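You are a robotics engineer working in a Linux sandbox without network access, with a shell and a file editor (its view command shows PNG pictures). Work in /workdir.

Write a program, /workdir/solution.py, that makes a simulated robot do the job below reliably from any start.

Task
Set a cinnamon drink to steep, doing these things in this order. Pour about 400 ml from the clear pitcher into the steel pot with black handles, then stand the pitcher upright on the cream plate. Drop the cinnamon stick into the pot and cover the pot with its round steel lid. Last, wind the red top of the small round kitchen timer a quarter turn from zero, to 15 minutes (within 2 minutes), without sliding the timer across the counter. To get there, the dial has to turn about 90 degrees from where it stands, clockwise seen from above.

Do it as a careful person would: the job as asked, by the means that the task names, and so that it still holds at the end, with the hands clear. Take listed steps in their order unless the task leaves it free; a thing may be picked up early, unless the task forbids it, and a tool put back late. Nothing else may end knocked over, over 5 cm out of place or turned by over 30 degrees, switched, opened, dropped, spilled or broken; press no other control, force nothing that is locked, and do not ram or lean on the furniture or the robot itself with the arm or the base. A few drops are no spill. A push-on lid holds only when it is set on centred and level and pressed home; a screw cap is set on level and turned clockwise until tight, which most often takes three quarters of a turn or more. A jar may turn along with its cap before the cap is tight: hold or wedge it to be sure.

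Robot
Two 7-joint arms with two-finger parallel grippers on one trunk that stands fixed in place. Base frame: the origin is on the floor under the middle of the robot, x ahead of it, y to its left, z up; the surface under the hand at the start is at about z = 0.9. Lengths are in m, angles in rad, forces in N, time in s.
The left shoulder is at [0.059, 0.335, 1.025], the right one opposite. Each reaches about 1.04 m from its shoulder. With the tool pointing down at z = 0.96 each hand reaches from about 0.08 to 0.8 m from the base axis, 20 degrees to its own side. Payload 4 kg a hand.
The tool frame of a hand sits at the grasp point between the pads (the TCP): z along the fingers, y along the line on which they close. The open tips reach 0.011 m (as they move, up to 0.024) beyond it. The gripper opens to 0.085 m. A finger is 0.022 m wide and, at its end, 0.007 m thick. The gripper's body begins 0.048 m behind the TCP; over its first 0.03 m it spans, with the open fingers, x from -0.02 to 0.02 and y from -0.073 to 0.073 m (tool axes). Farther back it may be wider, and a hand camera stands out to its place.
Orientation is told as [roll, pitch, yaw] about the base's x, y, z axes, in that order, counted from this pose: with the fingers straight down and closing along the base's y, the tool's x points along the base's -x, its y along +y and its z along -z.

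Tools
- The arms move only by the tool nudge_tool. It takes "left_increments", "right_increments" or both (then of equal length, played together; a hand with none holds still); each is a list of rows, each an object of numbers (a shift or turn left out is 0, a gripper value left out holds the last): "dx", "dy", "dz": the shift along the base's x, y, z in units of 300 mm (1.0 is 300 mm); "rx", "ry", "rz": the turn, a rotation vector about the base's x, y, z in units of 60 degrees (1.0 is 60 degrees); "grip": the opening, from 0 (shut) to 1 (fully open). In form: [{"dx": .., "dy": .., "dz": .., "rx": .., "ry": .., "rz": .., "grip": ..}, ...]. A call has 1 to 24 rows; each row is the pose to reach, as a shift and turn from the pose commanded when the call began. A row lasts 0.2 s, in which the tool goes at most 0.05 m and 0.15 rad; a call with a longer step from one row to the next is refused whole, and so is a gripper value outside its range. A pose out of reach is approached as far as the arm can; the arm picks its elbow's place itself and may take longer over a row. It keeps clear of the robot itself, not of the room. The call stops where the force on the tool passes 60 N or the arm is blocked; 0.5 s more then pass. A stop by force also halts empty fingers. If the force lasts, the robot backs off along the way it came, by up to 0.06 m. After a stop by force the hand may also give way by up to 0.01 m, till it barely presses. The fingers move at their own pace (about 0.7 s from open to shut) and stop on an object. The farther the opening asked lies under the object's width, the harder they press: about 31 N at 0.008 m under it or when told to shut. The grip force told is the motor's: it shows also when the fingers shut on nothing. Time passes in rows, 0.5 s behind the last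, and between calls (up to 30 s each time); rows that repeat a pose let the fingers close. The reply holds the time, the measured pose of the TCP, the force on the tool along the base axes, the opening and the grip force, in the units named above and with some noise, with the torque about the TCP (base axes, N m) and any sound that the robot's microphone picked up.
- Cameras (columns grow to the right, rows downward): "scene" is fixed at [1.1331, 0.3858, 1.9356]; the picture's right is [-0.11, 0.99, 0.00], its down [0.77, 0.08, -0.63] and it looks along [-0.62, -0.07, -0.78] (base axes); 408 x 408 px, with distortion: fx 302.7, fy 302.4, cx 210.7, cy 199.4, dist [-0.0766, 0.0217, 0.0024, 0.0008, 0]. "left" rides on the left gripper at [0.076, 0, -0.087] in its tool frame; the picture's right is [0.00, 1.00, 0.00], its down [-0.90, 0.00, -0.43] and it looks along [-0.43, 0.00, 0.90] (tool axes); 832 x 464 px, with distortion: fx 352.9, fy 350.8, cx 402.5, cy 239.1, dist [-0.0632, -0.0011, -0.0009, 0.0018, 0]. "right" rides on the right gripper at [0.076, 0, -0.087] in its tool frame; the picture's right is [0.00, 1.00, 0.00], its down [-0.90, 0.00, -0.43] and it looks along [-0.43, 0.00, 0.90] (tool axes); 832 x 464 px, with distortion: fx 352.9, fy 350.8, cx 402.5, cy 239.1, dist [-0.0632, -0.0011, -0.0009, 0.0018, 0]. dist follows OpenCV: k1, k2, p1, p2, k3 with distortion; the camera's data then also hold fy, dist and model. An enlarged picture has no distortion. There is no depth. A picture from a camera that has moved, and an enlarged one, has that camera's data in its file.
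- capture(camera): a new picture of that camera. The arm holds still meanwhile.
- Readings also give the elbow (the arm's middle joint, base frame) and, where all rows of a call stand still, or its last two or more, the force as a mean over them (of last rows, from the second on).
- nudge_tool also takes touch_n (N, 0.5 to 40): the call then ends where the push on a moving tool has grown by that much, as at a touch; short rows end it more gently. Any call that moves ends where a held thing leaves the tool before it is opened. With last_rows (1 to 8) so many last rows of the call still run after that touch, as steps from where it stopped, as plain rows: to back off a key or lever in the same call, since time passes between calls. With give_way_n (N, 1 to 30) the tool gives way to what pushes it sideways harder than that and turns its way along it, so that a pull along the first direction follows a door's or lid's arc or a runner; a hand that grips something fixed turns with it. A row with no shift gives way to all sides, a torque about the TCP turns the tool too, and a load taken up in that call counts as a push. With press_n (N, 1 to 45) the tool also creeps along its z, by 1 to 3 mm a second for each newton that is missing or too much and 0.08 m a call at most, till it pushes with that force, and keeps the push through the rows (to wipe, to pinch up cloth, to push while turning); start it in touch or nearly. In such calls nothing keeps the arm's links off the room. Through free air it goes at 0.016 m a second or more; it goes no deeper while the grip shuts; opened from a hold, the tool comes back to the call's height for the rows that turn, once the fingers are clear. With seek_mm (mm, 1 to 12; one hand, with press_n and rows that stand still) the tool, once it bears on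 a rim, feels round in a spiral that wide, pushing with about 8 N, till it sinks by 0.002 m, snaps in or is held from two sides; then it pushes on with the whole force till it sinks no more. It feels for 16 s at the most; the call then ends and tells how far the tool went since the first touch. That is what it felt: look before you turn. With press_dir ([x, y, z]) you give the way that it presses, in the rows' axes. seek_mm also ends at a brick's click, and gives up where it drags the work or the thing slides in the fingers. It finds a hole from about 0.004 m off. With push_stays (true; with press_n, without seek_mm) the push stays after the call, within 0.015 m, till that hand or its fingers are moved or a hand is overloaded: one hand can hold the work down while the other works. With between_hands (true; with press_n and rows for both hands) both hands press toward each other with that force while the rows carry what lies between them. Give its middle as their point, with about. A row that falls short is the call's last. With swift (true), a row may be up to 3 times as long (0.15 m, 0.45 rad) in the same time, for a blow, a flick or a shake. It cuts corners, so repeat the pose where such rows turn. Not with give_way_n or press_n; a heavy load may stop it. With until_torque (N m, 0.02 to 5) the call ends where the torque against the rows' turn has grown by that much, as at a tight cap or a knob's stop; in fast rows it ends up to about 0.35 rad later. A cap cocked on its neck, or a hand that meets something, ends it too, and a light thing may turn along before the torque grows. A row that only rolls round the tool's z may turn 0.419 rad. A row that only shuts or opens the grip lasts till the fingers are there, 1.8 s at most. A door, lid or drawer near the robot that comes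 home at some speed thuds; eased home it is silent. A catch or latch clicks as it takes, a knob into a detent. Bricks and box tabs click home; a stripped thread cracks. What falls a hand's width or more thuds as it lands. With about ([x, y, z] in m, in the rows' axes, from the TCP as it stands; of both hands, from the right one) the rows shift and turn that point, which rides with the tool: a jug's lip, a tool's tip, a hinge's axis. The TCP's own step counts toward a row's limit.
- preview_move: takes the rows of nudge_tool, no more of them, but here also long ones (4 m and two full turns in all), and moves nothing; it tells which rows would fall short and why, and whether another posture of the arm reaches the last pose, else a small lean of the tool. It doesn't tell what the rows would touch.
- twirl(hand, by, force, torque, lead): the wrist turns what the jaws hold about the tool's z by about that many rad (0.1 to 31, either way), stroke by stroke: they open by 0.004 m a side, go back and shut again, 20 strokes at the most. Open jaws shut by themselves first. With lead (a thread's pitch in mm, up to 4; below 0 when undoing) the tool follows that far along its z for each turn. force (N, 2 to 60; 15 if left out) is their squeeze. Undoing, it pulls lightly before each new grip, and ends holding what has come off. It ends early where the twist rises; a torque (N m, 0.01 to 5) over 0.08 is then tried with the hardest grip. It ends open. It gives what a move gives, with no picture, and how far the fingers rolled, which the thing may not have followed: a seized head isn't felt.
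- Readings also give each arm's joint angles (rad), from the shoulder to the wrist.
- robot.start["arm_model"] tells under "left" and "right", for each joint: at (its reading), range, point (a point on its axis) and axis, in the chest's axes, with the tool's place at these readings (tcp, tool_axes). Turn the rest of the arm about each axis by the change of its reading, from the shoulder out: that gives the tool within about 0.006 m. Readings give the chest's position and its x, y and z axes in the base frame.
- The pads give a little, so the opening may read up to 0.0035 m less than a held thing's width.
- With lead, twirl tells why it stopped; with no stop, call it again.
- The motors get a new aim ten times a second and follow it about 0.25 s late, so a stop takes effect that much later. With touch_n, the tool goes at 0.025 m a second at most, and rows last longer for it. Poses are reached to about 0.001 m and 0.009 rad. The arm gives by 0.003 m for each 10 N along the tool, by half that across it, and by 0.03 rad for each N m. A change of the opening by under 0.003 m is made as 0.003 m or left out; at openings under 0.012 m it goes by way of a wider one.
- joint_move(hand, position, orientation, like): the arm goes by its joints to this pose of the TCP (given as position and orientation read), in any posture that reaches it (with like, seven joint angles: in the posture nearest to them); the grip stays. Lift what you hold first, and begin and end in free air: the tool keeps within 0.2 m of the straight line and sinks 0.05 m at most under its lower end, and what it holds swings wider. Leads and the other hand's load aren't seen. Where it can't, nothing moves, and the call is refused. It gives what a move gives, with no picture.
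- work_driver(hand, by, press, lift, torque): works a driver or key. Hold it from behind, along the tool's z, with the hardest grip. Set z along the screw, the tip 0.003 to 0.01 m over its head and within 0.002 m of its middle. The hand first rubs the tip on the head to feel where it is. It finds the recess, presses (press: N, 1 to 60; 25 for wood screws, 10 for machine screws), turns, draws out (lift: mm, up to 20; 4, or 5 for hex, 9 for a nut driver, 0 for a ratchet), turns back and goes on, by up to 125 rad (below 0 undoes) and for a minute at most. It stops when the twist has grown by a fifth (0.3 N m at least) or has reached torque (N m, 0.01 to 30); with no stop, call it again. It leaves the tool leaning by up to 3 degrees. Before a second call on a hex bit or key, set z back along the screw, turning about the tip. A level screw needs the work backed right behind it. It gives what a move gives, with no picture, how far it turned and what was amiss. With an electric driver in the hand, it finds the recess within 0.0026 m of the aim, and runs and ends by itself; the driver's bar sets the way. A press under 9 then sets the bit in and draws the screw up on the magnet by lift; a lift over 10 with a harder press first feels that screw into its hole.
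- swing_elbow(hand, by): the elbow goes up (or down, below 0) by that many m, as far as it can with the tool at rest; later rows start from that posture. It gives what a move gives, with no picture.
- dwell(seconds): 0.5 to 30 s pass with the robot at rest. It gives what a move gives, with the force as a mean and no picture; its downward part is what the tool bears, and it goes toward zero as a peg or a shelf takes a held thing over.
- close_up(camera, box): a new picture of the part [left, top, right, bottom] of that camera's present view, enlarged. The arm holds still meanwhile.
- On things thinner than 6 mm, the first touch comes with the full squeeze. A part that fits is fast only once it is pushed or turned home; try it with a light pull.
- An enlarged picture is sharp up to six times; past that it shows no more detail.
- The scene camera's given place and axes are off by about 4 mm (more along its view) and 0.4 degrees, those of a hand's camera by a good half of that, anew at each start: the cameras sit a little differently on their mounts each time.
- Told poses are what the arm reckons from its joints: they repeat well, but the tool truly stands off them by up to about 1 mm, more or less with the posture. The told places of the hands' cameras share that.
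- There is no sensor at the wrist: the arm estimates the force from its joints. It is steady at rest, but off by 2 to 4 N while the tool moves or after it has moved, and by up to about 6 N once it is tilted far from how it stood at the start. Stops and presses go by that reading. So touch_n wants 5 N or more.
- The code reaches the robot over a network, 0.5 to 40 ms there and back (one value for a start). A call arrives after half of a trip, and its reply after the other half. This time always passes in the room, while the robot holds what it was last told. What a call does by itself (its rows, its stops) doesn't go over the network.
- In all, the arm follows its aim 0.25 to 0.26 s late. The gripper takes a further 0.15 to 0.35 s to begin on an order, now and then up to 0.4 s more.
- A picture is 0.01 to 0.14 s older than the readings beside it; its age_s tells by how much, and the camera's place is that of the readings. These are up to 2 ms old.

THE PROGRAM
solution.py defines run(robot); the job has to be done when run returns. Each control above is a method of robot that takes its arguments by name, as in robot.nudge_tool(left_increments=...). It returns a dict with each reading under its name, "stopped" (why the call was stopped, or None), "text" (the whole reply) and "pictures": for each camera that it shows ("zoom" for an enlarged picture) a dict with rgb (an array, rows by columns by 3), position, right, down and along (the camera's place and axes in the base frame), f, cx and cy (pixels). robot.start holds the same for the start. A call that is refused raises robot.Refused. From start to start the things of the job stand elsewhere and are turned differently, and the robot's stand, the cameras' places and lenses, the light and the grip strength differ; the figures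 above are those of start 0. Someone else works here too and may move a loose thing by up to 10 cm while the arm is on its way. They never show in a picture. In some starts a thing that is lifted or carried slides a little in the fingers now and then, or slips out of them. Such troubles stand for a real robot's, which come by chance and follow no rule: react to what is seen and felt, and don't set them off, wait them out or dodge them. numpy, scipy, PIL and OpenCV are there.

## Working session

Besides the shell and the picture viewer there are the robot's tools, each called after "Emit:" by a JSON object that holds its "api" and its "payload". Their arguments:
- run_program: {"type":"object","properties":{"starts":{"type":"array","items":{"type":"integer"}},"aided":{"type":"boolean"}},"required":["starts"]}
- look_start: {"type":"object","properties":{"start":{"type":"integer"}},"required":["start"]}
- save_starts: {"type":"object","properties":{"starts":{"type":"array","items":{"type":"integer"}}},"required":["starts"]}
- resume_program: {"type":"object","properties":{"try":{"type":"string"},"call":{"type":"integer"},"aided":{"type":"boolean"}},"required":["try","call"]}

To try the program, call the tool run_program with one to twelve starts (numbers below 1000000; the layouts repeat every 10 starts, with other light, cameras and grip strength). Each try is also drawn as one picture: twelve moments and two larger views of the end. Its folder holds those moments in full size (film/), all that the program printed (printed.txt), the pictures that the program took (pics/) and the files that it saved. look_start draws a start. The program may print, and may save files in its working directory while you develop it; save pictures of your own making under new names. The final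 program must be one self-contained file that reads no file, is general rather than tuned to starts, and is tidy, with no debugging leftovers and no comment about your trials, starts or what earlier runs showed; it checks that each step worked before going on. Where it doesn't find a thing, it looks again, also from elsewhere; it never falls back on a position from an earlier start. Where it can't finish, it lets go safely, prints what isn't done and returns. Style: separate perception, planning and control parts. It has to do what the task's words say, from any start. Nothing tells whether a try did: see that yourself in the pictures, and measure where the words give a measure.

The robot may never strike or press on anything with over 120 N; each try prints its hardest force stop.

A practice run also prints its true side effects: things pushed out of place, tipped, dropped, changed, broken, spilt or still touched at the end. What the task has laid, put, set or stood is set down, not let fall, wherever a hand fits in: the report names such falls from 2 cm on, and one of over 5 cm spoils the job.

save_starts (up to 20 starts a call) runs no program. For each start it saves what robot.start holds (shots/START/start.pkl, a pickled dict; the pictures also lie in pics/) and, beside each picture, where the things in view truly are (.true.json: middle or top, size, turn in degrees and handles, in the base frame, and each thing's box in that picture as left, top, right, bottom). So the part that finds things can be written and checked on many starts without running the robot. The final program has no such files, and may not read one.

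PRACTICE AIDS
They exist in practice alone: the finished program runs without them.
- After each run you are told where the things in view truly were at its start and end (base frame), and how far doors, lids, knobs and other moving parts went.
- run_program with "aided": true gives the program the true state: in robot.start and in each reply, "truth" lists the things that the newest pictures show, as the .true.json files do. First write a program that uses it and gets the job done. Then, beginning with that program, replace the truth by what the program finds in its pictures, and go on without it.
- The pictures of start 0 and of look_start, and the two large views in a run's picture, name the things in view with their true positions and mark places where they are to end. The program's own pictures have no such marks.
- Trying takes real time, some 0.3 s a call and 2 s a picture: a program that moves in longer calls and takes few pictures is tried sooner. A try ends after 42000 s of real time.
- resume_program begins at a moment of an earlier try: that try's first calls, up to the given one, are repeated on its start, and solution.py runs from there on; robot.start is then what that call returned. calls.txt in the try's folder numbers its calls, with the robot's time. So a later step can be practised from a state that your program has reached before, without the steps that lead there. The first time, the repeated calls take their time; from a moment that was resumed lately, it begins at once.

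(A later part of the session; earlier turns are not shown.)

```bash
cd /workdir; cat src/20_perception.py
```

```text
# ======================================================================================
# Perception
# ======================================================================================

SEARCH_AREA = (0.08, 0.98, -0.52, 1.04)
CELL = 0.004


@dataclass
class Camera:
    """What is learnt about a camera: how it sits on its mount, and how it shows the wood."""
    slack: tuple
    offsets: np.ndarray = field(default_factory=lambda: np.zeros(6))
    mount: np.ndarray = field(default_factory=lambda: np.eye(4))
    wood: np.ndarray = field(default_factory=lambda: np.ones(3))

    def seat(self, offsets):
        """Set the mount from three shifts and three turns, in units of their slack."""
        self.offsets = offsets
        self.mount = shift(*offsets[:3] * self.slack[0]) @ turn(*offsets[3:] * self.slack[1])


def box_corners(xs, ys, zs):
    return np.array([(x, y, z) for x in xs for y in ys for z in zs])


class View:
    """A picture, with its camera's geometry and the parts that the robot hides."""

    def __init__(self, picture, camera):
        self.camera = camera
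        self.rgb = cv2.GaussianBlur(np.asarray(picture["rgb"], np.float32), (0, 0), 0.7)
        self.size = np.array(self.rgb.shape[1::-1])
        self.told = shift(*picture["position"])
        axes = np.transpose([picture["right"], picture["down"], picture["along"]])
        self.told[:3, :3] = Rotation.from_matrix(axes).as_matrix()
        self.focal = np.array([picture["f"], picture.get("fy", picture["f"])])
        self.centre = np.array([picture["cx"], picture["cy"]])
        self.distortion = picture.get("dist", np.zeros(5))
        self.blocked = np.full(self.rgb.shape[:2], 99, np.float32)

    @property
    def pose(self):
        return self.told @ self.camera.mount

    @property
    def eye(self):
        return self.pose[:3, 3]

    def project(self, points):
        """Pixels and depths of points; what is far outside the lens's field gets depth -1."""
        pose = self.pose
        x, y, depth = np.moveaxis((points - pose[:3, 3]) @ pose[:3, :3], -1, 0)
        x, y = x / depth.clip(1e-3), y / depth.clip(1e-3)
        spread = np.hypot(x, y)
        x, y = x / (spread / 1.9).clip(1), y / (spread / 1.9).clip(1)
        k1, k2, p1, p2, k3 = self.distortion
        r2 = x * x + y * y
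        gain = 1 + r2 * (k1 + r2 * (k2 + r2 * k3))
        bent = np.stack([x * gain + 2 * p1 * x * y + p2 * (r2 + 2 * x * x),
                         y * gain + 2 * p2 * x * y + p1 * (r2 + 2 * y * y)], -1)
        return self.centre + self.focal * bent, np.where(spread < 1.9, depth, -1)

    def block(self, points):
        """Note that whatever lies behind the hull of these points is hidden."""
        pixels, depths = self.project(points)
        if depths.max() > 0:
            mask = np.zeros(self.blocked.shape, np.uint8)
            cv2.fillConvexPoly(mask, cv2.convexHull(pixels.round().astype(np.int32)), 1)
            self.blocked[mask > 0] = self.blocked[mask > 0].clip(max=depths[depths > 0].mean())

    def block_balls(self, spheres):
        for *centre, radius in spheres:
            self.block(centre + ring(radius, 0, all_round(12)) @ self.told[:3, :3].T)

    def block_fingers(self, tool, opening):
        inner = opening / 2
        tip = FINGER_REACH - 0.013 * (opening / FULL_OPENING) ** 2
        for side in (-1, 1):
            for xs, ys, zs in (((-0.014, 0.014), (inner - 0.003, inner + 0.011), (tip - 0.04, tip + 0.002)),
                               ((-0.02, 0.018), (inner - 0.006, inner + 0.025), (tip - 0.062, tip - 0.04)),
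                               ((-0.02, 0.022), (0, 0.075), (-0.075, -0.05))):
                self.block(carry(tool, box_corners(xs, side * np.array(ys), zs)))

    def at_pixels(self, pixels, depths):
        """Colours at a 2-d array of pixels, with the wood as (1, 1, 1), and which are in sight."""
        pixels = pixels.astype(np.float32)
        colours = cv2.remap(self.rgb, pixels, None, cv2.INTER_LINEAR) / self.camera.wood
        front = cv2.remap(self.blocked, pixels, None, cv2.INTER_NEAREST)
        inside = ((pixels >= 1) & (pixels <= self.size - 2)).all(-1)
        return colours, inside & (depths > 0) & (depths < front)

    def at_points(self, points):
        return self.at_pixels(*self.project(points))

    def grain(self, point):
        """The size of a pixel at a point."""
        return np.linalg.norm(point - self.eye) / self.focal[0]


def grid(area, height, cell=CELL):
    x, y = np.meshgrid(np.arange(*area[:2], cell), np.arange(*area[2:], cell), indexing="ij")
    return np.stack([x, y, np.full_like(x, height)], -1)


def around(thing, reach):
    return thing.x - reach, thing.x + reach, thing.y - reach, thing.y + reach


def tint(colours):
    """Red over green, green over blue and brightness, as logarithms: all 0 for the wood."""
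    red, green, blue = np.moveaxis(np.log(colours + 0.05), -1, 0)
    return np.stack([red - green, green - blue, green - np.log(1.05)], -1)


def likeness(colours, low, high):
    """From 1 for colours whose tint lies between the bounds down to 0 for those far outside."""
    tints = tint(colours)
    outside = np.maximum(low - tints, tints - high).clip(0) / (0.04, 0.04, 0.15)
    return np.exp(-0.5 * (outside ** 2).sum(-1))


def learn_wood(camera, views):
    """Take the usual colour of the counter in a camera's pictures as its colour of wood."""
    samples = []
    for view in views:
        colours, seen = view.at_points(grid((0.3, 0.75, -0.3, 0.85), COUNTER_Z, 0.01))
        samples.append(colours[seen] * camera.wood)
    samples = np.vstack(samples)
    camera.wood = np.median(samples[samples[:, 0] > 1.15 * samples[:, 1] + 4], axis=0)


# --- Outlines -------------------------------------------------------------------------

@dataclass(frozen=True)
class Look:
    """How a thing shows from above: its outline, the mix of colours that is higher inside
    the outline than outside, the least step in that mix, and the bounds of its tint."""
    outline: np.ndarray
    mix: tuple
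    step: float
    low: tuple
    high: tuple
    yaws: tuple = (0.0,)


ROUND = all_round(72)
BLUE, GREEN, RED, AMBER = (0, 0, 1), (0, 1, 0), (1, -1, 0), (0, 1, -0.4)
LOOKS = {
    "pot": Look(ring(POT_RADIUS, POT_HEIGHT - 0.002, ROUND), BLUE, 0.25, (-0.3, -0.42, -0.5), (-0.1, 0.1, 0.7)),
    "plate": Look(ring(PLATE_RADIUS, PLATE_HEIGHT - 0.001, ROUND), BLUE, 0.4, (-0.23, -0.22, 0.4), (-0.15, -0.13, 1)),
    "lid": Look(ring(LID_RADIUS, LID_EDGE, ROUND), BLUE, 0.3, (-0.33, -0.48, -0.1), (-0.16, -0.27, 1.4)),
    "disc": Look(ring(0.059, 0.024, ROUND), BLUE, 0.4, (-0.28, -0.4, 0.2), (-0.12, -0.2, 1)),
    "timer": Look(np.vstack([ring(0.030, 0.0495, ROUND), ring(0.0278, 0.058, ROUND), ring(0.0225, 0.062, ROUND)]),
                  RED, 0.4, (0.55, -0.6, -1.6), (2.2, 0.3, 0.4)),
    "stick": Look(box_corners((-0.04, 0.04), (-0.007, 0.007), (0.001, 0.009)),
                  RED, 0.1, (0.17, -0.15, -0.8), (0.45, 0.15, 0.15), tuple(all_round(32)[:16])),
}


# Points whose hull hides what lies behind a thing that is carried.
HULLS = {"pitcher": np.vstack([ring(PITCHER_RIM_RADIUS + 0.006, height, all_round(16)) for height in (0, 0.2)]),
         "lid": np.vstack([ring(LID_RADIUS + 0.005, height, all_round(24)) for height in (0, 0.014)]),
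         "stick": box_corners((-0.045, 0.045), (-0.01, 0.01), (0, STICK_HEIGHT))}


def drink_surface(level):
    return ring(pitcher_radius(level) - PITCHER_WALL, level, ROUND)


def drink_looks(level):
    """The drink's surface in the upright pitcher, which shows amber or cream-white."""
    return [Look(drink_surface(level), AMBER, 0.12, (-0.16, -0.06, 0.35), (-0.03, 0.25, 0.85)),
            Look(drink_surface(level), GREEN, 0.25, (-0.3, -0.38, 0.45), (-0.17, -0.2, 1))]


def outline_samples(pixels, count):
    """Places evenly spread on the hull of pixels, as weights on them, and the outward normals."""
    first = cv2.convexHull(pixels.astype(np.float32), returnPoints=False)[:, 0]
    second = np.roll(first, -1)
    sides = pixels[second] - pixels[first]
    lengths = np.linalg.norm(sides, axis=1) + 1e-9
    places = (np.arange(count) + 0.5) / count * lengths.sum()
    side = np.searchsorted(np.cumsum(lengths), places)
    rest = (np.cumsum(lengths)[side] - places) / lengths[side]
    weights = np.zeros((count, len(pixels)))
    weights[np.arange(count), first[side]] += rest
    weights[np.arange(count), second[side]] += 1 - rest
    normals = sides[side, ::-1] * (1, -1) / lengths[side, None]
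    return weights, normals * np.sign(((weights @ pixels - pixels.mean(0)) * normals).sum(1, keepdims=True))


@dataclass
class Edges:
    """The edges that one view shows near one outline."""
    view: View
    part: int
    weights: np.ndarray
    normals: np.ndarray
    targets: np.ndarray
    strong: np.ndarray
    share: float

    def misses(self, outlines):
        pixels = self.view.project(self.weights @ outlines[self.part])[0]
        return ((pixels - self.targets) * self.normals).sum(1)

    def hits(self, outlines):
        allowed = max(1.2, 0.0015 / self.view.grain(outlines[self.part].mean(0)))
        return self.strong & (np.abs(self.misses(outlines)) < allowed)


def find_edges(view, part, outline, look, reach):
    """Look across an outline, up to `reach` to either side, for the step that it should make."""
    count = 64
    pixels, depths = view.project(outline)
    if (depths > 0).mean() < 0.5:
        return None
    weights, normals = outline_samples(pixels, count)
    pixels, depths = view.project(weights @ outline)
    grain = view.grain(outline.mean(0))
    stride = max(0.5, 0.0002 / grain)
    steps = int(max(reach / grain, 2.5) / stride) + 3
    offsets = np.arange(-steps, steps + 1) * stride
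    sideways = np.array([-1.5, 0, 1.5])[:, None, None, None] * 2 * stride * (normals[:, ::-1] * (1, -1))[:, None]
    lines = pixels[:, None] + offsets[:, None] * normals[:, None] + sideways
    colours, seen = view.at_pixels(lines.reshape(3 * count, -1, 2), np.tile(depths, 3)[:, None])
    profile = (colours @ look.mix).reshape(3, count, -1).mean(0)
    seen = seen.reshape(3, count, -1).all((0, 2))
    if seen.sum() < 6:
        return None
    drops = profile[:, :-4] + profile[:, 1:-3] - profile[:, 3:-1] - profile[:, 4:]
    offsets = offsets[2:-2]
    best = (np.sqrt(drops.clip(0)) * (1 - 0.4 * (offsets / offsets[-1]) ** 2))[:, 1:-1].argmax(1) + 1
    before, peak, after = (drops[np.arange(count), best + k] for k in (-1, 0, 1))
    between = 0.5 * (before - after) / np.minimum(before - 2 * peak + after, -1e-6)
    targets = pixels + (offsets[best] + between.clip(-1, 1) * stride)[:, None] * normals
    strong = (peak > 0.5 * look.step) & (peak >= before) & (peak >= after)
    return Edges(view, part, weights[seen], normals[seen], targets[seen], strong[seen], seen.mean())


@dataclass
class Fit:
    """A model laid on pictures: its values, how much of its outline was in sight (1 for once
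    all round) and the share of that which lies on edges."""
    values: np.ndarray
    sight: float
    support: float


def fit_outlines(views, model, looks, guess, slack, cameras=(), reaches=(0.01, 0.005, 0.003)):
    """Change the values of a model, which gives one outline for each look, till these lie on
    edges. The mounts of the given cameras are adjusted along with them."""
    guess, slack = np.array(guess, float), np.array(slack, float)
    unknowns = np.concatenate([np.zeros(len(guess)), *(camera.offsets for camera in cameras)])

    def outlines_for(unknowns):
        for camera, offsets in zip(cameras, unknowns[len(guess):].reshape(-1, 6)):
            camera.seat(offsets)
        return model(guess + unknowns[:len(guess)] * slack)

    def residuals(unknowns, found):
        outlines = outlines_for(unknowns)
        return np.concatenate([*(edges.misses(outlines)[edges.strong] for edges in found), 2 * unknowns])

    for reach in reaches:
        found = [find_edges(view, part, outline, looks[part], reach)
                 for part, outline in enumerate(outlines_for(unknowns)) for view in views]
        found = [edges for edges in found if edges]
        if not found:
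            return Fit(guess, 0.0, 0.0)
        unknowns = least_squares(residuals, unknowns, args=(found,), loss="cauchy",
                                 f_scale=max(0.7, 200 * reach), max_nfev=8).x
    outlines = outlines_for(unknowns)
    hits = np.concatenate([edges.hits(outlines) for edges in found])
    sight = sum(edges.share for edges in found) / len(looks)
    return Fit(guess + unknowns[:len(guess)] * slack, sight, hits.mean())


def likely_places(views, look, area, foot, count=3):
    """The places on a level where edges and tint agree best with a look, with their scores."""
    points = grid(area, foot + look.outline[:, 2].mean())
    slopes, alike, sight = np.zeros((2, *points.shape[:2])), 0.0, 0.0
    for view in views:
        colours, seen = view.at_points(points)
        seen = cv2.erode(seen.astype(np.uint8), np.ones((3, 3)))
        slope = np.array(np.gradient(cv2.GaussianBlur(colours @ look.mix, (0, 0), 0.7)))
        slopes += seen * slope / np.hypot(np.hypot(*slope), 0.3 * look.step)
        alike, sight = alike + seen * likeness(colours, look.low, look.high), sight + seen
    half = int(np.linalg.norm(look.outline[:, :2], axis=1).max() / CELL) + 4

    def gather(image, kernel):
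        return cv2.filter2D(image.astype(np.float32), -1, kernel.astype(np.float32),
                            borderType=cv2.BORDER_CONSTANT)

    scores = []
    for yaw in look.yaws:
        corners = (carry(turn(z=yaw), look.outline)[:, 1::-1] / CELL + half + 0.5) * 4 - 0.5
        shape = np.zeros((8 * half + 4,) * 2, np.float32)
        cv2.fillConvexPoly(shape, cv2.convexHull(corners.round().astype(np.int32)), 1)
        shape = cv2.GaussianBlur(cv2.resize(shape, (2 * half + 1,) * 2, interpolation=cv2.INTER_AREA), (0, 0), 0.6)
        inward = np.gradient(shape)
        rim, core = np.hypot(*inward), shape > 0.8
        edge = sum(map(gather, slopes, inward)) / (gather(sight, rim) + 0.15 * rim.sum())
        scores.append(edge.clip(0) * gather(alike, core) / (gather(sight, core) + 0.15 * core.sum()))
    score, yaws = np.max(scores, 0), np.array(look.yaws)[np.argmax(scores, 0)]
    places = []
    for _ in range(count):
        best = np.unravel_index(score.argmax(), score.shape)
        places.append((score[best], Thing(*points[best][:2], foot, yaws[best])))
        score[np.linalg.norm(points - points[best], axis=-1) < 0.03] = 0
    return places


def refine(views, look, thing):
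    """Fit a thing that stands level to the pictures; gives it with its fit."""
    def model(values):
        return [carry(Thing(values[0], values[1], thing.z, values[2]).pose, look.outline)]

    yaw_slack = 0.3 if len(look.yaws) > 1 else 1e-6
    fit = fit_outlines(views, model, [look], [thing.x, thing.y, thing.yaw], (0.02, 0.02, yaw_slack))
    return Thing(fit.values[0], fit.values[1], thing.z, fit.values[2]), fit


def calibrate(views, cameras, things):
    """Adjust the cameras' mounts so that all pictures agree on where these things stand."""
    def model(values):
        return [carry(Thing(x, y, thing.z, thing.yaw).pose, LOOKS[name].outline)
                for (name, thing), (x, y) in zip(things.items(), values.reshape(-1, 2))]

    if things:
        guess = np.concatenate([thing.xy for thing in things.values()])
        fit_outlines(views, model, [LOOKS[name] for name in things], guess, np.full(len(guess), 0.02),
                     cameras, (0.014, 0.006, 0.003))


def is_there(views, look, thing):
    """Whether most views that have the place in sight show the thing there. Each view is judged
    by itself, as the cameras may disagree by some millimetres."""
    ayes, sight = 0.0, 0.0
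    for view in views:
        own, fit = refine([view], look, thing)
        if fit.sight > 0.3:
            sight += fit.sight
            ayes += fit.sight * (fit.support > 0.52 and np.linalg.norm(own.xy - thing.xy) < 0.009)
    return ayes > 0.45 * sight


def find(views, look, area, foot=COUNTER_Z):
    """The thing with this look in an area, or None if the pictures don't show it for sure."""
    for score, thing in likely_places(views, look, area, foot):
        if score < 0.15:
            break
        for _ in range(2):
            thing, fit = refine(views, look, thing)
        if fit.sight > 0.3 and (fit.support > 0.45 or is_there(views, look, thing)):
            return thing
    return None


def track(views, looks, thing):
    """A thing with one of these looks where it was last seen or a short way from there, or None."""
    for look in looks:
        again = refine(views, look, thing)[0]
        if is_there(views, look, again):
            return again
    near = around(thing, 0.15 + np.abs(looks[0].outline[:, :2]).max())
    return first_of(find(views, look, near, thing.z) for look in looks)


def find_pitcher(views):
    """The upright pitcher and the level of its drink; both are None if the pictures don't show it."""
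    def model(values):
        return [drink_surface(values[2]) + (values[0], values[1], COUNTER_Z)]

    guesses = [(*likely_places(views, look, SEARCH_AREA, COUNTER_Z, 1)[0], look, level)
               for level in np.arange(0.05, 0.19, 0.01) for look in drink_looks(level)]
    score, place, look, level = max(guesses, key=lambda guess: guess[0])
    fit = fit_outlines(views, model, [look], [*place.xy, level], [0.02] * 3)
    if score < 0.15 or fit.support < 0.35:
        return None, None
    return Thing(*fit.values[:2]), fit.values[2]


def drink_body(pitcher, level):
    """Points round the drink's surface and floor in a pitcher at a pose that may lean."""
    up = pitcher[2, :3]
    surface = level - ring(pitcher_radius(level) - PITCHER_WALL, 0, ROUND) @ up / up[2]
    return carry(pitcher, np.vstack([ring(pitcher_radius(height) - PITCHER_WALL, height, ROUND)
                                     for height in (surface.clip(PITCHER_FLOOR), PITCHER_FLOOR)]))


def fit_held_pitcher(views, tool, grip, levels):
    """How the pitcher hangs in the hand and the level of its drink, from side views, or None."""
    def pitcher(values):
        return tool @ shift(*values[:3]) @ turn(*values[3:5]) @ inverse(grip)

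    for mix, step in (((0, 1, -0.75), 0.12), (BLUE, 0.3)):
        look = Look(ring(0, 0, ROUND), mix, step, (), ())
        fits = [fit_outlines(views, lambda values: [drink_body(pitcher(values), values[5])], [look],
                             [0, 0, 0, 0, 0, level], [0.004, 0.004, 0.02, 0.06, 0.06, 0.04],
                             reaches=(0.02, 0.008, 0.004, 0.003)) for level in levels]
        fit = max(fits, key=lambda fit: fit.support)
        if fit.sight > 0.7 and fit.support > 0.4:
            return inverse(pitcher(fit.values)) @ tool, fit.values[5]
    return None


def fit_lid(views, lid):
    """A lid that may lie askew, and its slope as a vector downhill; both are None if it doesn't show."""
    def model(values):
        return [carry(shift(*values[:3]) @ turn(-values[4], values[3]), look.outline)]

    look = LOOKS["lid"]
    (_, rough), = likely_places(views, look, around(lid, LID_RADIUS + 0.04), lid.z, 1)
    fit = fit_outlines(views, model, [look], [*rough.xy, lid.z, 0, 0], [0.02, 0.02, 0.01, 0.1, 0.1],
                       reaches=(0.008, 0.006, 0.004, 0.003))
    if fit.sight < 0.3 or fit.support < 0.6 or np.linalg.norm(fit.values[3:]) > 6 * DEG:
        return None, None
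    return Thing(*fit.values[:3]), fit.values[3:]


def stick_in_pot(views, pot):
    """Whether something of the stick's colour and size lies on the pot's floor."""
    points = grid(around(pot, POT_RADIUS), pot.z + 0.014, 0.002)
    inside = np.linalg.norm(points[..., :2] - pot.xy, axis=-1) < POT_RADIUS - 0.008
    for view in views:
        colours, seen = view.at_points(points)
        at_rim = view.eye + (points - view.eye) * (view.eye[2] - pot.z - POT_HEIGHT) / (view.eye[2] - points[..., 2:])
        seen &= inside & (np.linalg.norm(at_rim[..., :2] - pot.xy, axis=-1) < POT_RADIUS - 0.006)
        if (seen & (tint(colours)[..., 0] > 0.1)).sum() * 0.002 ** 2 > 0.1 * STICK_LENGTH * STICK_WIDTH:
            return True
    return False


# --- The timer's scale ----------------------------------------------------------------

def timer_band(view, timer, radius, heights, reach):
    """Bearings on the camera's side of the timer, and the colours and sight on a band there."""
    bearings = heading(view.eye[:2] - timer.xy) + np.arange(-reach, reach, 0.5 * DEG)
    points = ring(radius, np.linspace(*heights, 8)[:, None], bearings) + (timer.x, timer.y, timer.z)
    return bearings, *view.at_points(points)


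def find_pointer(view, timer):
    """The bearing of the red pointer on the timer's base, or None if this view doesn't show it."""
    bearings, colours, seen = timer_band(view, timer, TIMER_RADIUS, (0.026, 0.031), 66 * DEG)
    redness = np.convolve((seen * tint(colours)[..., 0]).mean(0), np.ones(5) / 5, "same")
    streak = (redness - median_filter(redness, 41) - 0.25).clip(0)
    near = np.abs(np.arange(len(streak)) - streak.argmax()) < 10
    return float(np.average(bearings, weights=near * streak)) if streak.any() else None


def read_dial(view, timer, pointer, expected):
    """How far the dial stands from zero: numerals lie every 60 degrees, so the reading
    nearest to the expected one is given. None if no numeral shows."""
    bearings, colours, seen = timer_band(view, timer, TIMER_RADIUS - 0.001, (0.044, 0.048), 50 * DEG)
    light = colours[..., 1]
    white = maximum_filter1d(np.median(light, axis=0), 51)
    ink = (seen * (light < 0.6 * white)).mean(0)
    phase = (ink * np.exp(6j * bearings)).sum()
    if abs(phase) < 3:
        return None
    return expected + wrap(6 * (pointer - expected) - np.angle(phase)) / 6


# --- Handles and surroundings ---------------------------------------------------------

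def polyline(corners, count=24):
    places = np.linspace(0, len(corners) - 1, count)
    return np.transpose([np.interp(places, np.arange(len(corners)), axis) for axis in np.transpose(corners)])


POT_HANDLE = polyline([(0.11, -0.03, 0.09), (0.137, -0.025, 0.093), (0.137, 0.025, 0.093), (0.11, 0.03, 0.09)])
HANDLES = {
    "pitcher": (polyline([(0.06, 0, 0.169), (0.084, 0, 0.163), (0.085, 0, 0.11), (0.08, 0, 0.057),
                          (0.057, 0, 0.05)]), BLUE),
    "pot": (np.vstack([POT_HANDLE, -POT_HANDLE * (1, 1, -1)]), (-1, 0, 0)),
}


def handle_yaw(views, name, thing):
    """The yaw at which a thing's handle lies best on thin streaks of its colour."""
    line, mix = HANDLES[name]
    yaws = all_round(120)
    points = carry(shift(thing.x, thing.y, thing.z) @ turn(z=yaws), line)
    total, sight = np.zeros(len(yaws)), np.zeros(len(yaws))
    for view in views:
        width = int(0.01 / view.grain(points.mean((0, 1)))) * 2 + 3
        streaks = cv2.morphologyEx((view.rgb / view.camera.wood @ mix).astype(np.float32),
                                   cv2.MORPH_TOPHAT, np.ones((width, width)))
        pixels, depths = view.project(points)
        seen = view.at_pixels(pixels, depths)[1]
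        total += (seen * cv2.remap(streaks, pixels.astype(np.float32), None, cv2.INTER_LINEAR).clip(0, 0.5)).sum(1)
        sight += seen.sum(1)
    return yaws[(total / (sight + 0.5 * len(line))).argmax()]


def colour_map(views, points, low, high):
    """How well the pictures agree, on average, that these points have such a tint."""
    alike, sight = 0.0, 0.0
    for view in views:
        colours, seen = view.at_points(points)
        alike, sight = alike + seen * likeness(colours, low, high), sight + seen
    return alike / np.maximum(sight, 1)


def wood_map(views):
    return colour_map(views, grid(SEARCH_AREA, COUNTER_Z), (-0.07, -0.08, -0.9), (0.1, 0.15, 0.6))


def free_spots(wood, room, radius):
    """Places on the counter with bare wood, or only things that are known, all round them."""
    points = grid(SEARCH_AREA, COUNTER_Z)
    counter = cv2.GaussianBlur(wood, (0, 0), 1.5) > 0.45
    for name, reach in (("pitcher", 0.1), ("lid", LID_RADIUS + 0.01), ("stick", 0.02)):
        counter |= np.linalg.norm(points[..., :2] - room.things[name].xy, axis=-1) < reach
    clear = cv2.distanceTransform(np.pad(counter, 1).astype(np.uint8), cv2.DIST_L2, 5)[1:-1, 1:-1] * CELL
    return points[::8, ::8][clear[::8, ::8] > radius]


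def find_wall(wood):
    """How far the counter is surely free of the wall on the robot's left."""
    points = grid(SEARCH_AREA, COUNTER_Z)
    share, ys = wood[points[:, 0, 0] > 0.3].mean(0), points[0, :, 1]
    drop = np.convolve(share, [-1] * 5 + [0] + [1] * 5, "same") * (ys > 0.5)
    return ys[drop.argmax()] - 0.015


def find_crock(views):
    """The pale green utensil crock, if there is one near."""
    layers = [colour_map(views, grid(SEARCH_AREA, COUNTER_Z + height), (-0.6, -0.45, -0.7), (-0.35, -0.2, 0.9))
              for height in (0.02, 0.07, 0.12)]
    score = cv2.GaussianBlur(np.mean(layers, 0), (0, 0), 0.025 / CELL)
    best = np.unravel_index(score.argmax(), score.shape)
    return Thing(*grid(SEARCH_AREA, 0)[best][:2]) if score[best] > 0.3 else None


# --- The whole counter ----------------------------------------------------------------

def read_room(views, cameras):
    """Learn the cameras from these views, and give the room that they show with the drink's level."""
    for camera in cameras:
        learn_wood(camera, [view for view in views if view.camera is camera])
    rough = {name: likely_places(views, LOOKS[name], SEARCH_AREA, COUNTER_Z, 1)[0]
             for name in ("plate", "lid", "disc", "timer", "stick")}
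    calibrate(views, cameras, {name: thing for name, (score, thing) in rough.items() if score > 0.3})
    things = {name: find(views, look, SEARCH_AREA) for name, look in LOOKS.items()}
    things = {name: thing for name, thing in things.items() if thing}
    calibrate(views, cameras, things)
    things = {name: refine(views, LOOKS[name], thing)[0] for name, thing in things.items()}
    things["pitcher"], level = find_pitcher(views)
    things["crock"] = find_crock(views)
    room = Room({name: thing for name, thing in things.items() if thing})
    for name in ("pitcher", "pot", "plate", "stick", "lid", "timer"):
        if name not in room.things:
            raise Trouble(f"the {name} is nowhere to be seen")
    for name in HANDLES:
        things[name].yaw = handle_yaw(views, name, things[name])
    wood = wood_map(views)
    room.wall_y, room.spots = find_wall(wood), free_spots(wood, room, 0.085)
    return room, level
```

```bash
cd /workdir; cat src/35_routes.py
```

```text
# --- Grips, and the legs that take things up and set them down -------------------------

HOVER = {"pitcher": 0.065, "stick": 0.055, "lid": 0.055, "timer": 0.035}
LIFT = 0.04
HANDY = np.array([0.42, 0.2])

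# For each thing, the leans of the hand in degrees: each group is tried only if those before it fail.
LEANS = {"pitcher": [(0,), (-12, 12), (-24, 24)],
         "stick": [(0, -15, 15), (-30, 30, -45, 45)],
         "lid": [(0, -20, 20), (-35, 35), (-50, 50)]}
RIM_GRIP_DEPTH = 0.027
DROP_HEIGHT = 0.026


def rim_grip(around, side, lean):
    """The tool in the pitcher's frame, pinching the wall at an angle from the handle."""
    height = PITCHER_HEIGHT - RIM_GRIP_DEPTH
    wall = turn(z=around) @ shift(pitcher_radius(height) - PITCHER_WALL / 2, 0, height)
    return wall @ turn(z=side * np.pi / 2) @ DOWN @ turn(y=lean)


def knob_grip(around, lean):
    """The tool in the lid's frame, with the knob between the middles of the pads."""
    return turn(z=around) @ shift(z=KNOB_HEIGHT) @ DOWN @ turn(y=lean) @ shift(0.003, 0, -0.013)


def stick_grip(around, lean):
    """The tool in the stick's frame, with the fingertips just off the counter."""
    lowest = FINGER_REACH * np.cos(lean) + 0.011 * np.abs(np.sin(lean))
    return turn(z=around) @ shift(-0.02 * np.sin(lean), 0, lowest + 0.002) @ DOWN @ turn(y=lean)


def add_grips(search, name, leans):
    """Branch into the grips on a thing, with the hand leaning by the given degrees."""
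    search.branch(lean=np.array(leans) * DEG)
    search.charge(np.abs(search["lean"]))
    if name == "pitcher":
        search.branch(around=np.array([-110, -85, -60, -40, 40, 60, 85, 110]) * DEG, side=(-1, 1))
        search.note(grip=rim_grip(search["around"], search["side"], search["lean"]))
    elif name == "lid":
        search.branch(around=all_round(18))
        search.note(grip=knob_grip(search["around"], search["lean"]))
    else:
        search.branch(around=(0, np.pi))
        search.note(grip=stick_grip(search["around"], search["lean"]))


def add_back_off(search):
    """A short leg away from whatever the hand has met: upward, or back along the fingers."""
    here = search.chain.from_polar(search["keys"][0, 0])
    up = shift(z=0.06) @ here
    search.branch(goal_pose=[up] if search.load else [here @ shift(z=-0.07), search.chain.eased(up, 12 * DEG)])
    search.go(search["goal_pose"], (*search.room.things, "counter"))


def add_approach(search, name):
    """Legs to the grip noted in the search, coming in along the fingers."""
    def hover():
        return search.room.things[name].pose @ search["grip"] @ shift(z=-HOVER[name])

    search.rule_out(hover())
    search.travel(hover())
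    search.mark("over")
    search.go(search.room.things[name].pose @ search["grip"], (name, "counter"), 0.025)


def add_pick(search, name, leans):
    add_grips(search, name, leans)
    add_approach(search, name)
    search.hold(name, search["grip"])
    search.go(shift(z=LIFT) @ search.room.things[name].pose @ search["grip"], ("counter", "pot"), 0.025)
    search.select(np.argsort(search["cost"])[:10])


def withdrawn(chain, poses, name, ease):
    """Where the open hand goes after it has let go of a thing."""
    return chain.eased(poses @ shift(z=-HOVER[name]), 1.5 * ease)


def seat(room, onto):
    """Where the pitcher's foot comes to lie on the plate, or the lid's on the pot."""
    thing = room.things[onto]
    return thing.x, thing.y, thing.z + (PLATE_FLOOR if onto == "plate" else POT_HEIGHT - LID_FLANGE)


def landing(room, name, pose):
    """Where a thing is to be expected after it has left the hand at a pose."""
    thing = Thing(*pose[:2, 3], yaw=heading(pose[:, 0]))
    if name == "lid" and np.linalg.norm(thing.xy - room.things["pot"].xy) < POT_RADIUS:
        thing.z = seat(room, "pot")[2]
    return thing


def spare_spots(room):
    """Free places on the counter that both arms reach with ease."""
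    return room.spots[np.argsort(np.linalg.norm(room.spots[:, :2] - HANDY, axis=1))[:120:2]]


def add_put(search, onto=None):
    """Legs that set the load down on a thing, or else on a spare spot, turned in whichever way suits."""
    name, chain = search.load, search.chain
    spots = [seat(search.room, onto)] if onto else spare_spots(search.room)

    def over():
        return chain.eased(shift(z=LIFT - 0.008) @ search["put"], search["ease"])

    def legs(search):
        search.travel(over())
        search.mark("there")
        for height in (0.008, -0.008):
            search.go(shift(z=height) @ search["put"], (onto, "counter"), 0.025)
        search.load = None
        search.go(withdrawn(chain, search["put"], name, search["ease"]), (name, onto, "counter"), 0.025)

    if not len(search):
        return
    search.branch(spot=spots, put_yaw=all_round(18), ease=(0, 8 * DEG) if name == "pitcher" else (0,))
    search.charge(2 * search["ease"] + (0 if onto else 8 * np.linalg.norm(search["spot"][:, :2] - HANDY, axis=1)))
    search.note(put=shift(*search["spot"].T) @ turn(z=search["put_yaw"]) @ search["grip"])
    search.rule_out(search["put"], (onto, "counter"))
    search.rule_out(over())
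    search.charge(0.1 * np.abs(chain.to_polar(search["put"])[:, 3] - search["keys"][:, -1, 3]))
    search.in_batches(legs)


def add_drop(search):
    """Legs that bring the stick low into the pot, where it is let go."""
    pot, chain = search.room.things["pot"], search.chain

    def over():
        return shift(z=POT_HEIGHT) @ search["drop"]

    def legs(search):
        search.travel(over())
        search.mark("there")
        search.go(search["drop"], comfort=0.03)

    if not len(search):
        return
    search.branch(twist=all_round(12), ease=np.array([0, 12, 24, 36]) * DEG, back=(0.0, 0.025))
    poses = shift(pot.x, pot.y) @ turn(z=search["twist"]) @ shift(-search["back"]) @ DOWN
    poses = chain.eased(poses, search["ease"])
    lowest = carry(poses @ inverse(search["grip"]), LOAD_BALLS["stick"][:, :3])[..., 2].min(1) - STICK_HEIGHT / 2
    search.note(drop=shift(z=pot.z + DROP_HEIGHT - lowest) @ poses)
    search.charge(search["ease"] + 0.1 * np.abs(chain.to_polar(poses)[:, 3] - search["keys"][:, -1, 3]))
    search.rule_out(search["drop"])
    search.rule_out(over())
    search.in_batches(legs)


# --- Pouring ---------------------------------------------------------------------------

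POT_CREST = np.vstack([ring(POT_RADIUS, POT_HEIGHT, all_round(48)),
                       *([[end * 0.143, across, 0.1] for across in (-0.03, 0, 0.03)] for end in (-1, 1))])
OVERHANG, POUR_GAP = 0.06, 0.009
WAIT_TILT, WAIT_RISE = 10 * DEG, 0.01
ROW_TIME = 0.2

# The flow over the lip in ml/s is this times the square of the drink's head in m.
WEIR = 1.05e6
# The held pitcher tilts this much farther than the hand that holds it.
SAG = 1.0 * DEG


def pour_tilts(volume, amount):
    """The pitcher's tilt, row by row, that pours an amount in one full stream and cuts it off:
    a thin trickle splashes more."""
    table = np.arange(20, 89) * DEG
    kept = [volume_under(PITCHER_HEIGHT, tilt) for tilt in table]
    brink = tilt_that_keeps(volume)

    def tilts(peak):
        wait = brink - WAIT_TILT
        return np.r_[wait + WAIT_TILT * np.array([0.1, 0.35, 0.65, 0.9]), np.linspace(brink, peak, 9)[1:],
                     [peak] * 4, peak + (wait - peak) * np.array([0.1, 0.3, 0.5, 0.68, 0.84, 0.95, 1])]

    def poured(peak):
        left, rows = volume, tilts(peak)
        for tilt in np.interp(np.arange(0, len(rows) - 1, 0.1), np.arange(len(rows)), rows):
            surface = 0.95e6 * np.pi * PITCHER_FOOT_RADIUS ** 2 / np.cos(min(tilt, 63 * DEG))
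            head = max(left - np.interp(tilt, table, kept), 0) / surface
            left -= WEIR * head ** 2 * 0.1 * ROW_TIME
        return volume - left

    peaks = np.arange(brink, 95 * DEG, 1.5 * DEG)
    return tilts(np.interp(amount, [poured(peak) for peak in peaks], peaks))


def pour_pose(pot, grip, way, aside, tilt):
    """The tool's pose with the pitcher tilted toward `way`, its lip as low over the pot as can be."""
    spot = shift(pot.x, pot.y) @ turn(z=way) @ shift(OVERHANG - np.sqrt(POT_RADIUS ** 2 - aside ** 2), aside)
    ahead, across, height = np.moveaxis(carry(inverse(spot) @ pot.pose, POT_CREST), -1, 0)
    sine, cosine = np.sin(tilt)[..., None], np.cos(tilt)[..., None]
    bulge = PITCHER_RIM_RADIUS - np.sqrt((PITCHER_RIM_RADIUS ** 2 - across ** 2).clip(0))
    over_pot = np.maximum(height + (POUR_GAP - bulge - ahead * cosine) / sine, pot.z + POT_HEIGHT + POUR_GAP)
    over_counter = COUNTER_Z + 2 * POUR_GAP + PITCHER_HEIGHT * cosine
    beneath = (ahead < 0) & (np.abs(across) < PITCHER_RIM_RADIUS)
    lip = shift(z=np.maximum(beneath * over_pot, over_counter).max(-1)) @ spot @ turn(y=tilt)
    lip_side = heading(-grip[..., :2, 3])
    return lip @ shift(-PITCHER_RIM_RADIUS, 0, -PITCHER_HEIGHT) @ turn(z=-lip_side) @ grip


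def pour_poses(pot, route, tilts):
    """The tool's poses for a pour; while nothing flows, the pitcher keeps farther off the pot."""
    rise = WAIT_RISE * (1 - (tilts - tilts[-1]) / WAIT_TILT).clip(0)
    return shift(z=rise) @ pour_pose(pot, route["grip"], route["way"], route["aside"], tilts)


def add_pour(search, tilts):
    """Legs that bring the pitcher to the pot by way of a gate and tilt it as far as need be."""
    def pose(tilt, rise=0.0):
        return shift(z=rise) @ pour_pose(search.room.things["pot"], search["grip"], search["way"],
                                         search["aside"], tilt)

    def legs(search):
        search.branch(entry=[(-0.09, 0, 0.01), (-0.03, 0.12, 0.0), (-0.03, -0.12, 0.0), (0.03, 0, 0.04)])
        facing = turn(z=search["way"])
        search.note(gate=facing @ shift(*search["entry"].T) @ inverse(facing) @ pose(first, WAIT_RISE))
        search.rule_out(search["gate"])
        search.travel(search["gate"])
        search.mark("there")
        search.go(pose(first, WAIT_RISE), comfort=0.025)
        for tilt in np.linspace(first, last, 4)[1:]:
            search.go(pose(tilt), ("pot", "counter"), 0.025)

    if not len(search):
        return
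    first, last = tilts[-1], tilts.max() + 2 * DEG
    search.branch(way=all_round(72), aside=(-0.05, -0.03, 0.0, 0.03, 0.05))
    search.charge(500 * search["aside"] ** 2)
    search.rule_out(pose(first, WAIT_RISE), ("pot",))
    search.rule_out(pose(last), ("pot",))
    search.charge(30 * ((pose(last) @ inverse(search["grip"]))[:, 2, 3] - 1))
    search.charge(0.2 * np.abs(search.chain.to_polar(pose(first))[:, 3]))
    search.in_batches(legs, 100)


# --- The timer and the lookouts --------------------------------------------------------

def add_wind(search, angle):
    """Legs that set the fingertips on the dial's top and turn it clockwise by an angle."""
    search.branch(around=all_round(24))
    search.note(grip=turn(z=search["around"]) @ shift(z=TIMER_HEIGHT + FINGER_REACH) @ DOWN)
    add_approach(search, "timer")
    for rise in (0, HOVER["timer"]):
        turned = search.room.things["timer"].pose @ turn(z=-angle) @ search["grip"]
        search.go(shift(z=rise) @ turned, ("timer", "counter"), 0.025)


def add_dial_look(search, bearings, costs):
    """Legs to a pose from which the camera sees the timer's side at one of the bearings."""
    timer = search.room.things["timer"]
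    search.branch(bearing=bearings)
    search.charge(costs)
    search.travel(shift(timer.x, timer.y, timer.z) @ turn(z=search["bearing"]) @ shift(0.055, 0, 0.108) @ DOWN)


def lookout(chain, radius, bearing, height, twist, lean):
    """A tool pose over the counter, leaning back toward the shoulder; angles in degrees."""
    return chain.eased(chain.from_polar(np.array([radius, bearing * DEG, height, twist * DEG, 0, 0])), lean * DEG)


LOOKOUTS = {
    "right": [(0.45, 45, 1.27, 45, 15), (0.45, 25, 1.27, 0, 28), (0.45, 12, 1.27, -75, 12)],
    "left": [(0.45, 30, 1.28, 0, 40), (0.45, 27, 1.27, -70, 22), (0.42, -35, 1.27, 0, 25),
             (0.42, -10, 1.27, 75, 12)]}
MORE_LOOKOUTS = {
    "right": [(0.55, 50, 1.24, 0, 30), (0.33, 20, 1.22, 0, 5), (0.55, 5, 1.2, 30, 25)],
    "left": [(0.52, 45, 1.27, 0, 25), (0.3, -20, 1.27, 0, 5), (0.55, -15, 1.24, -20, 30)]}


def aside_pose(chain, pose):
    """Where a loaded hand waits while the cameras look for something."""
    polar = chain.to_polar(pose)
    polar[0], polar[2] = 0.36, max(polar[2], 1.12)
    return chain.from_polar(polar)


def rest_pose(chain, side):
    """Where an arm waits, out of the other's way and with its camera on the counter."""
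    if side == "right":
        return lookout(chain, 0.37, -5, 1.28, 52, 0) @ turn(y=62 * DEG)
    return lookout(chain, 0.42, 25, 1.28, 0, 30)
```

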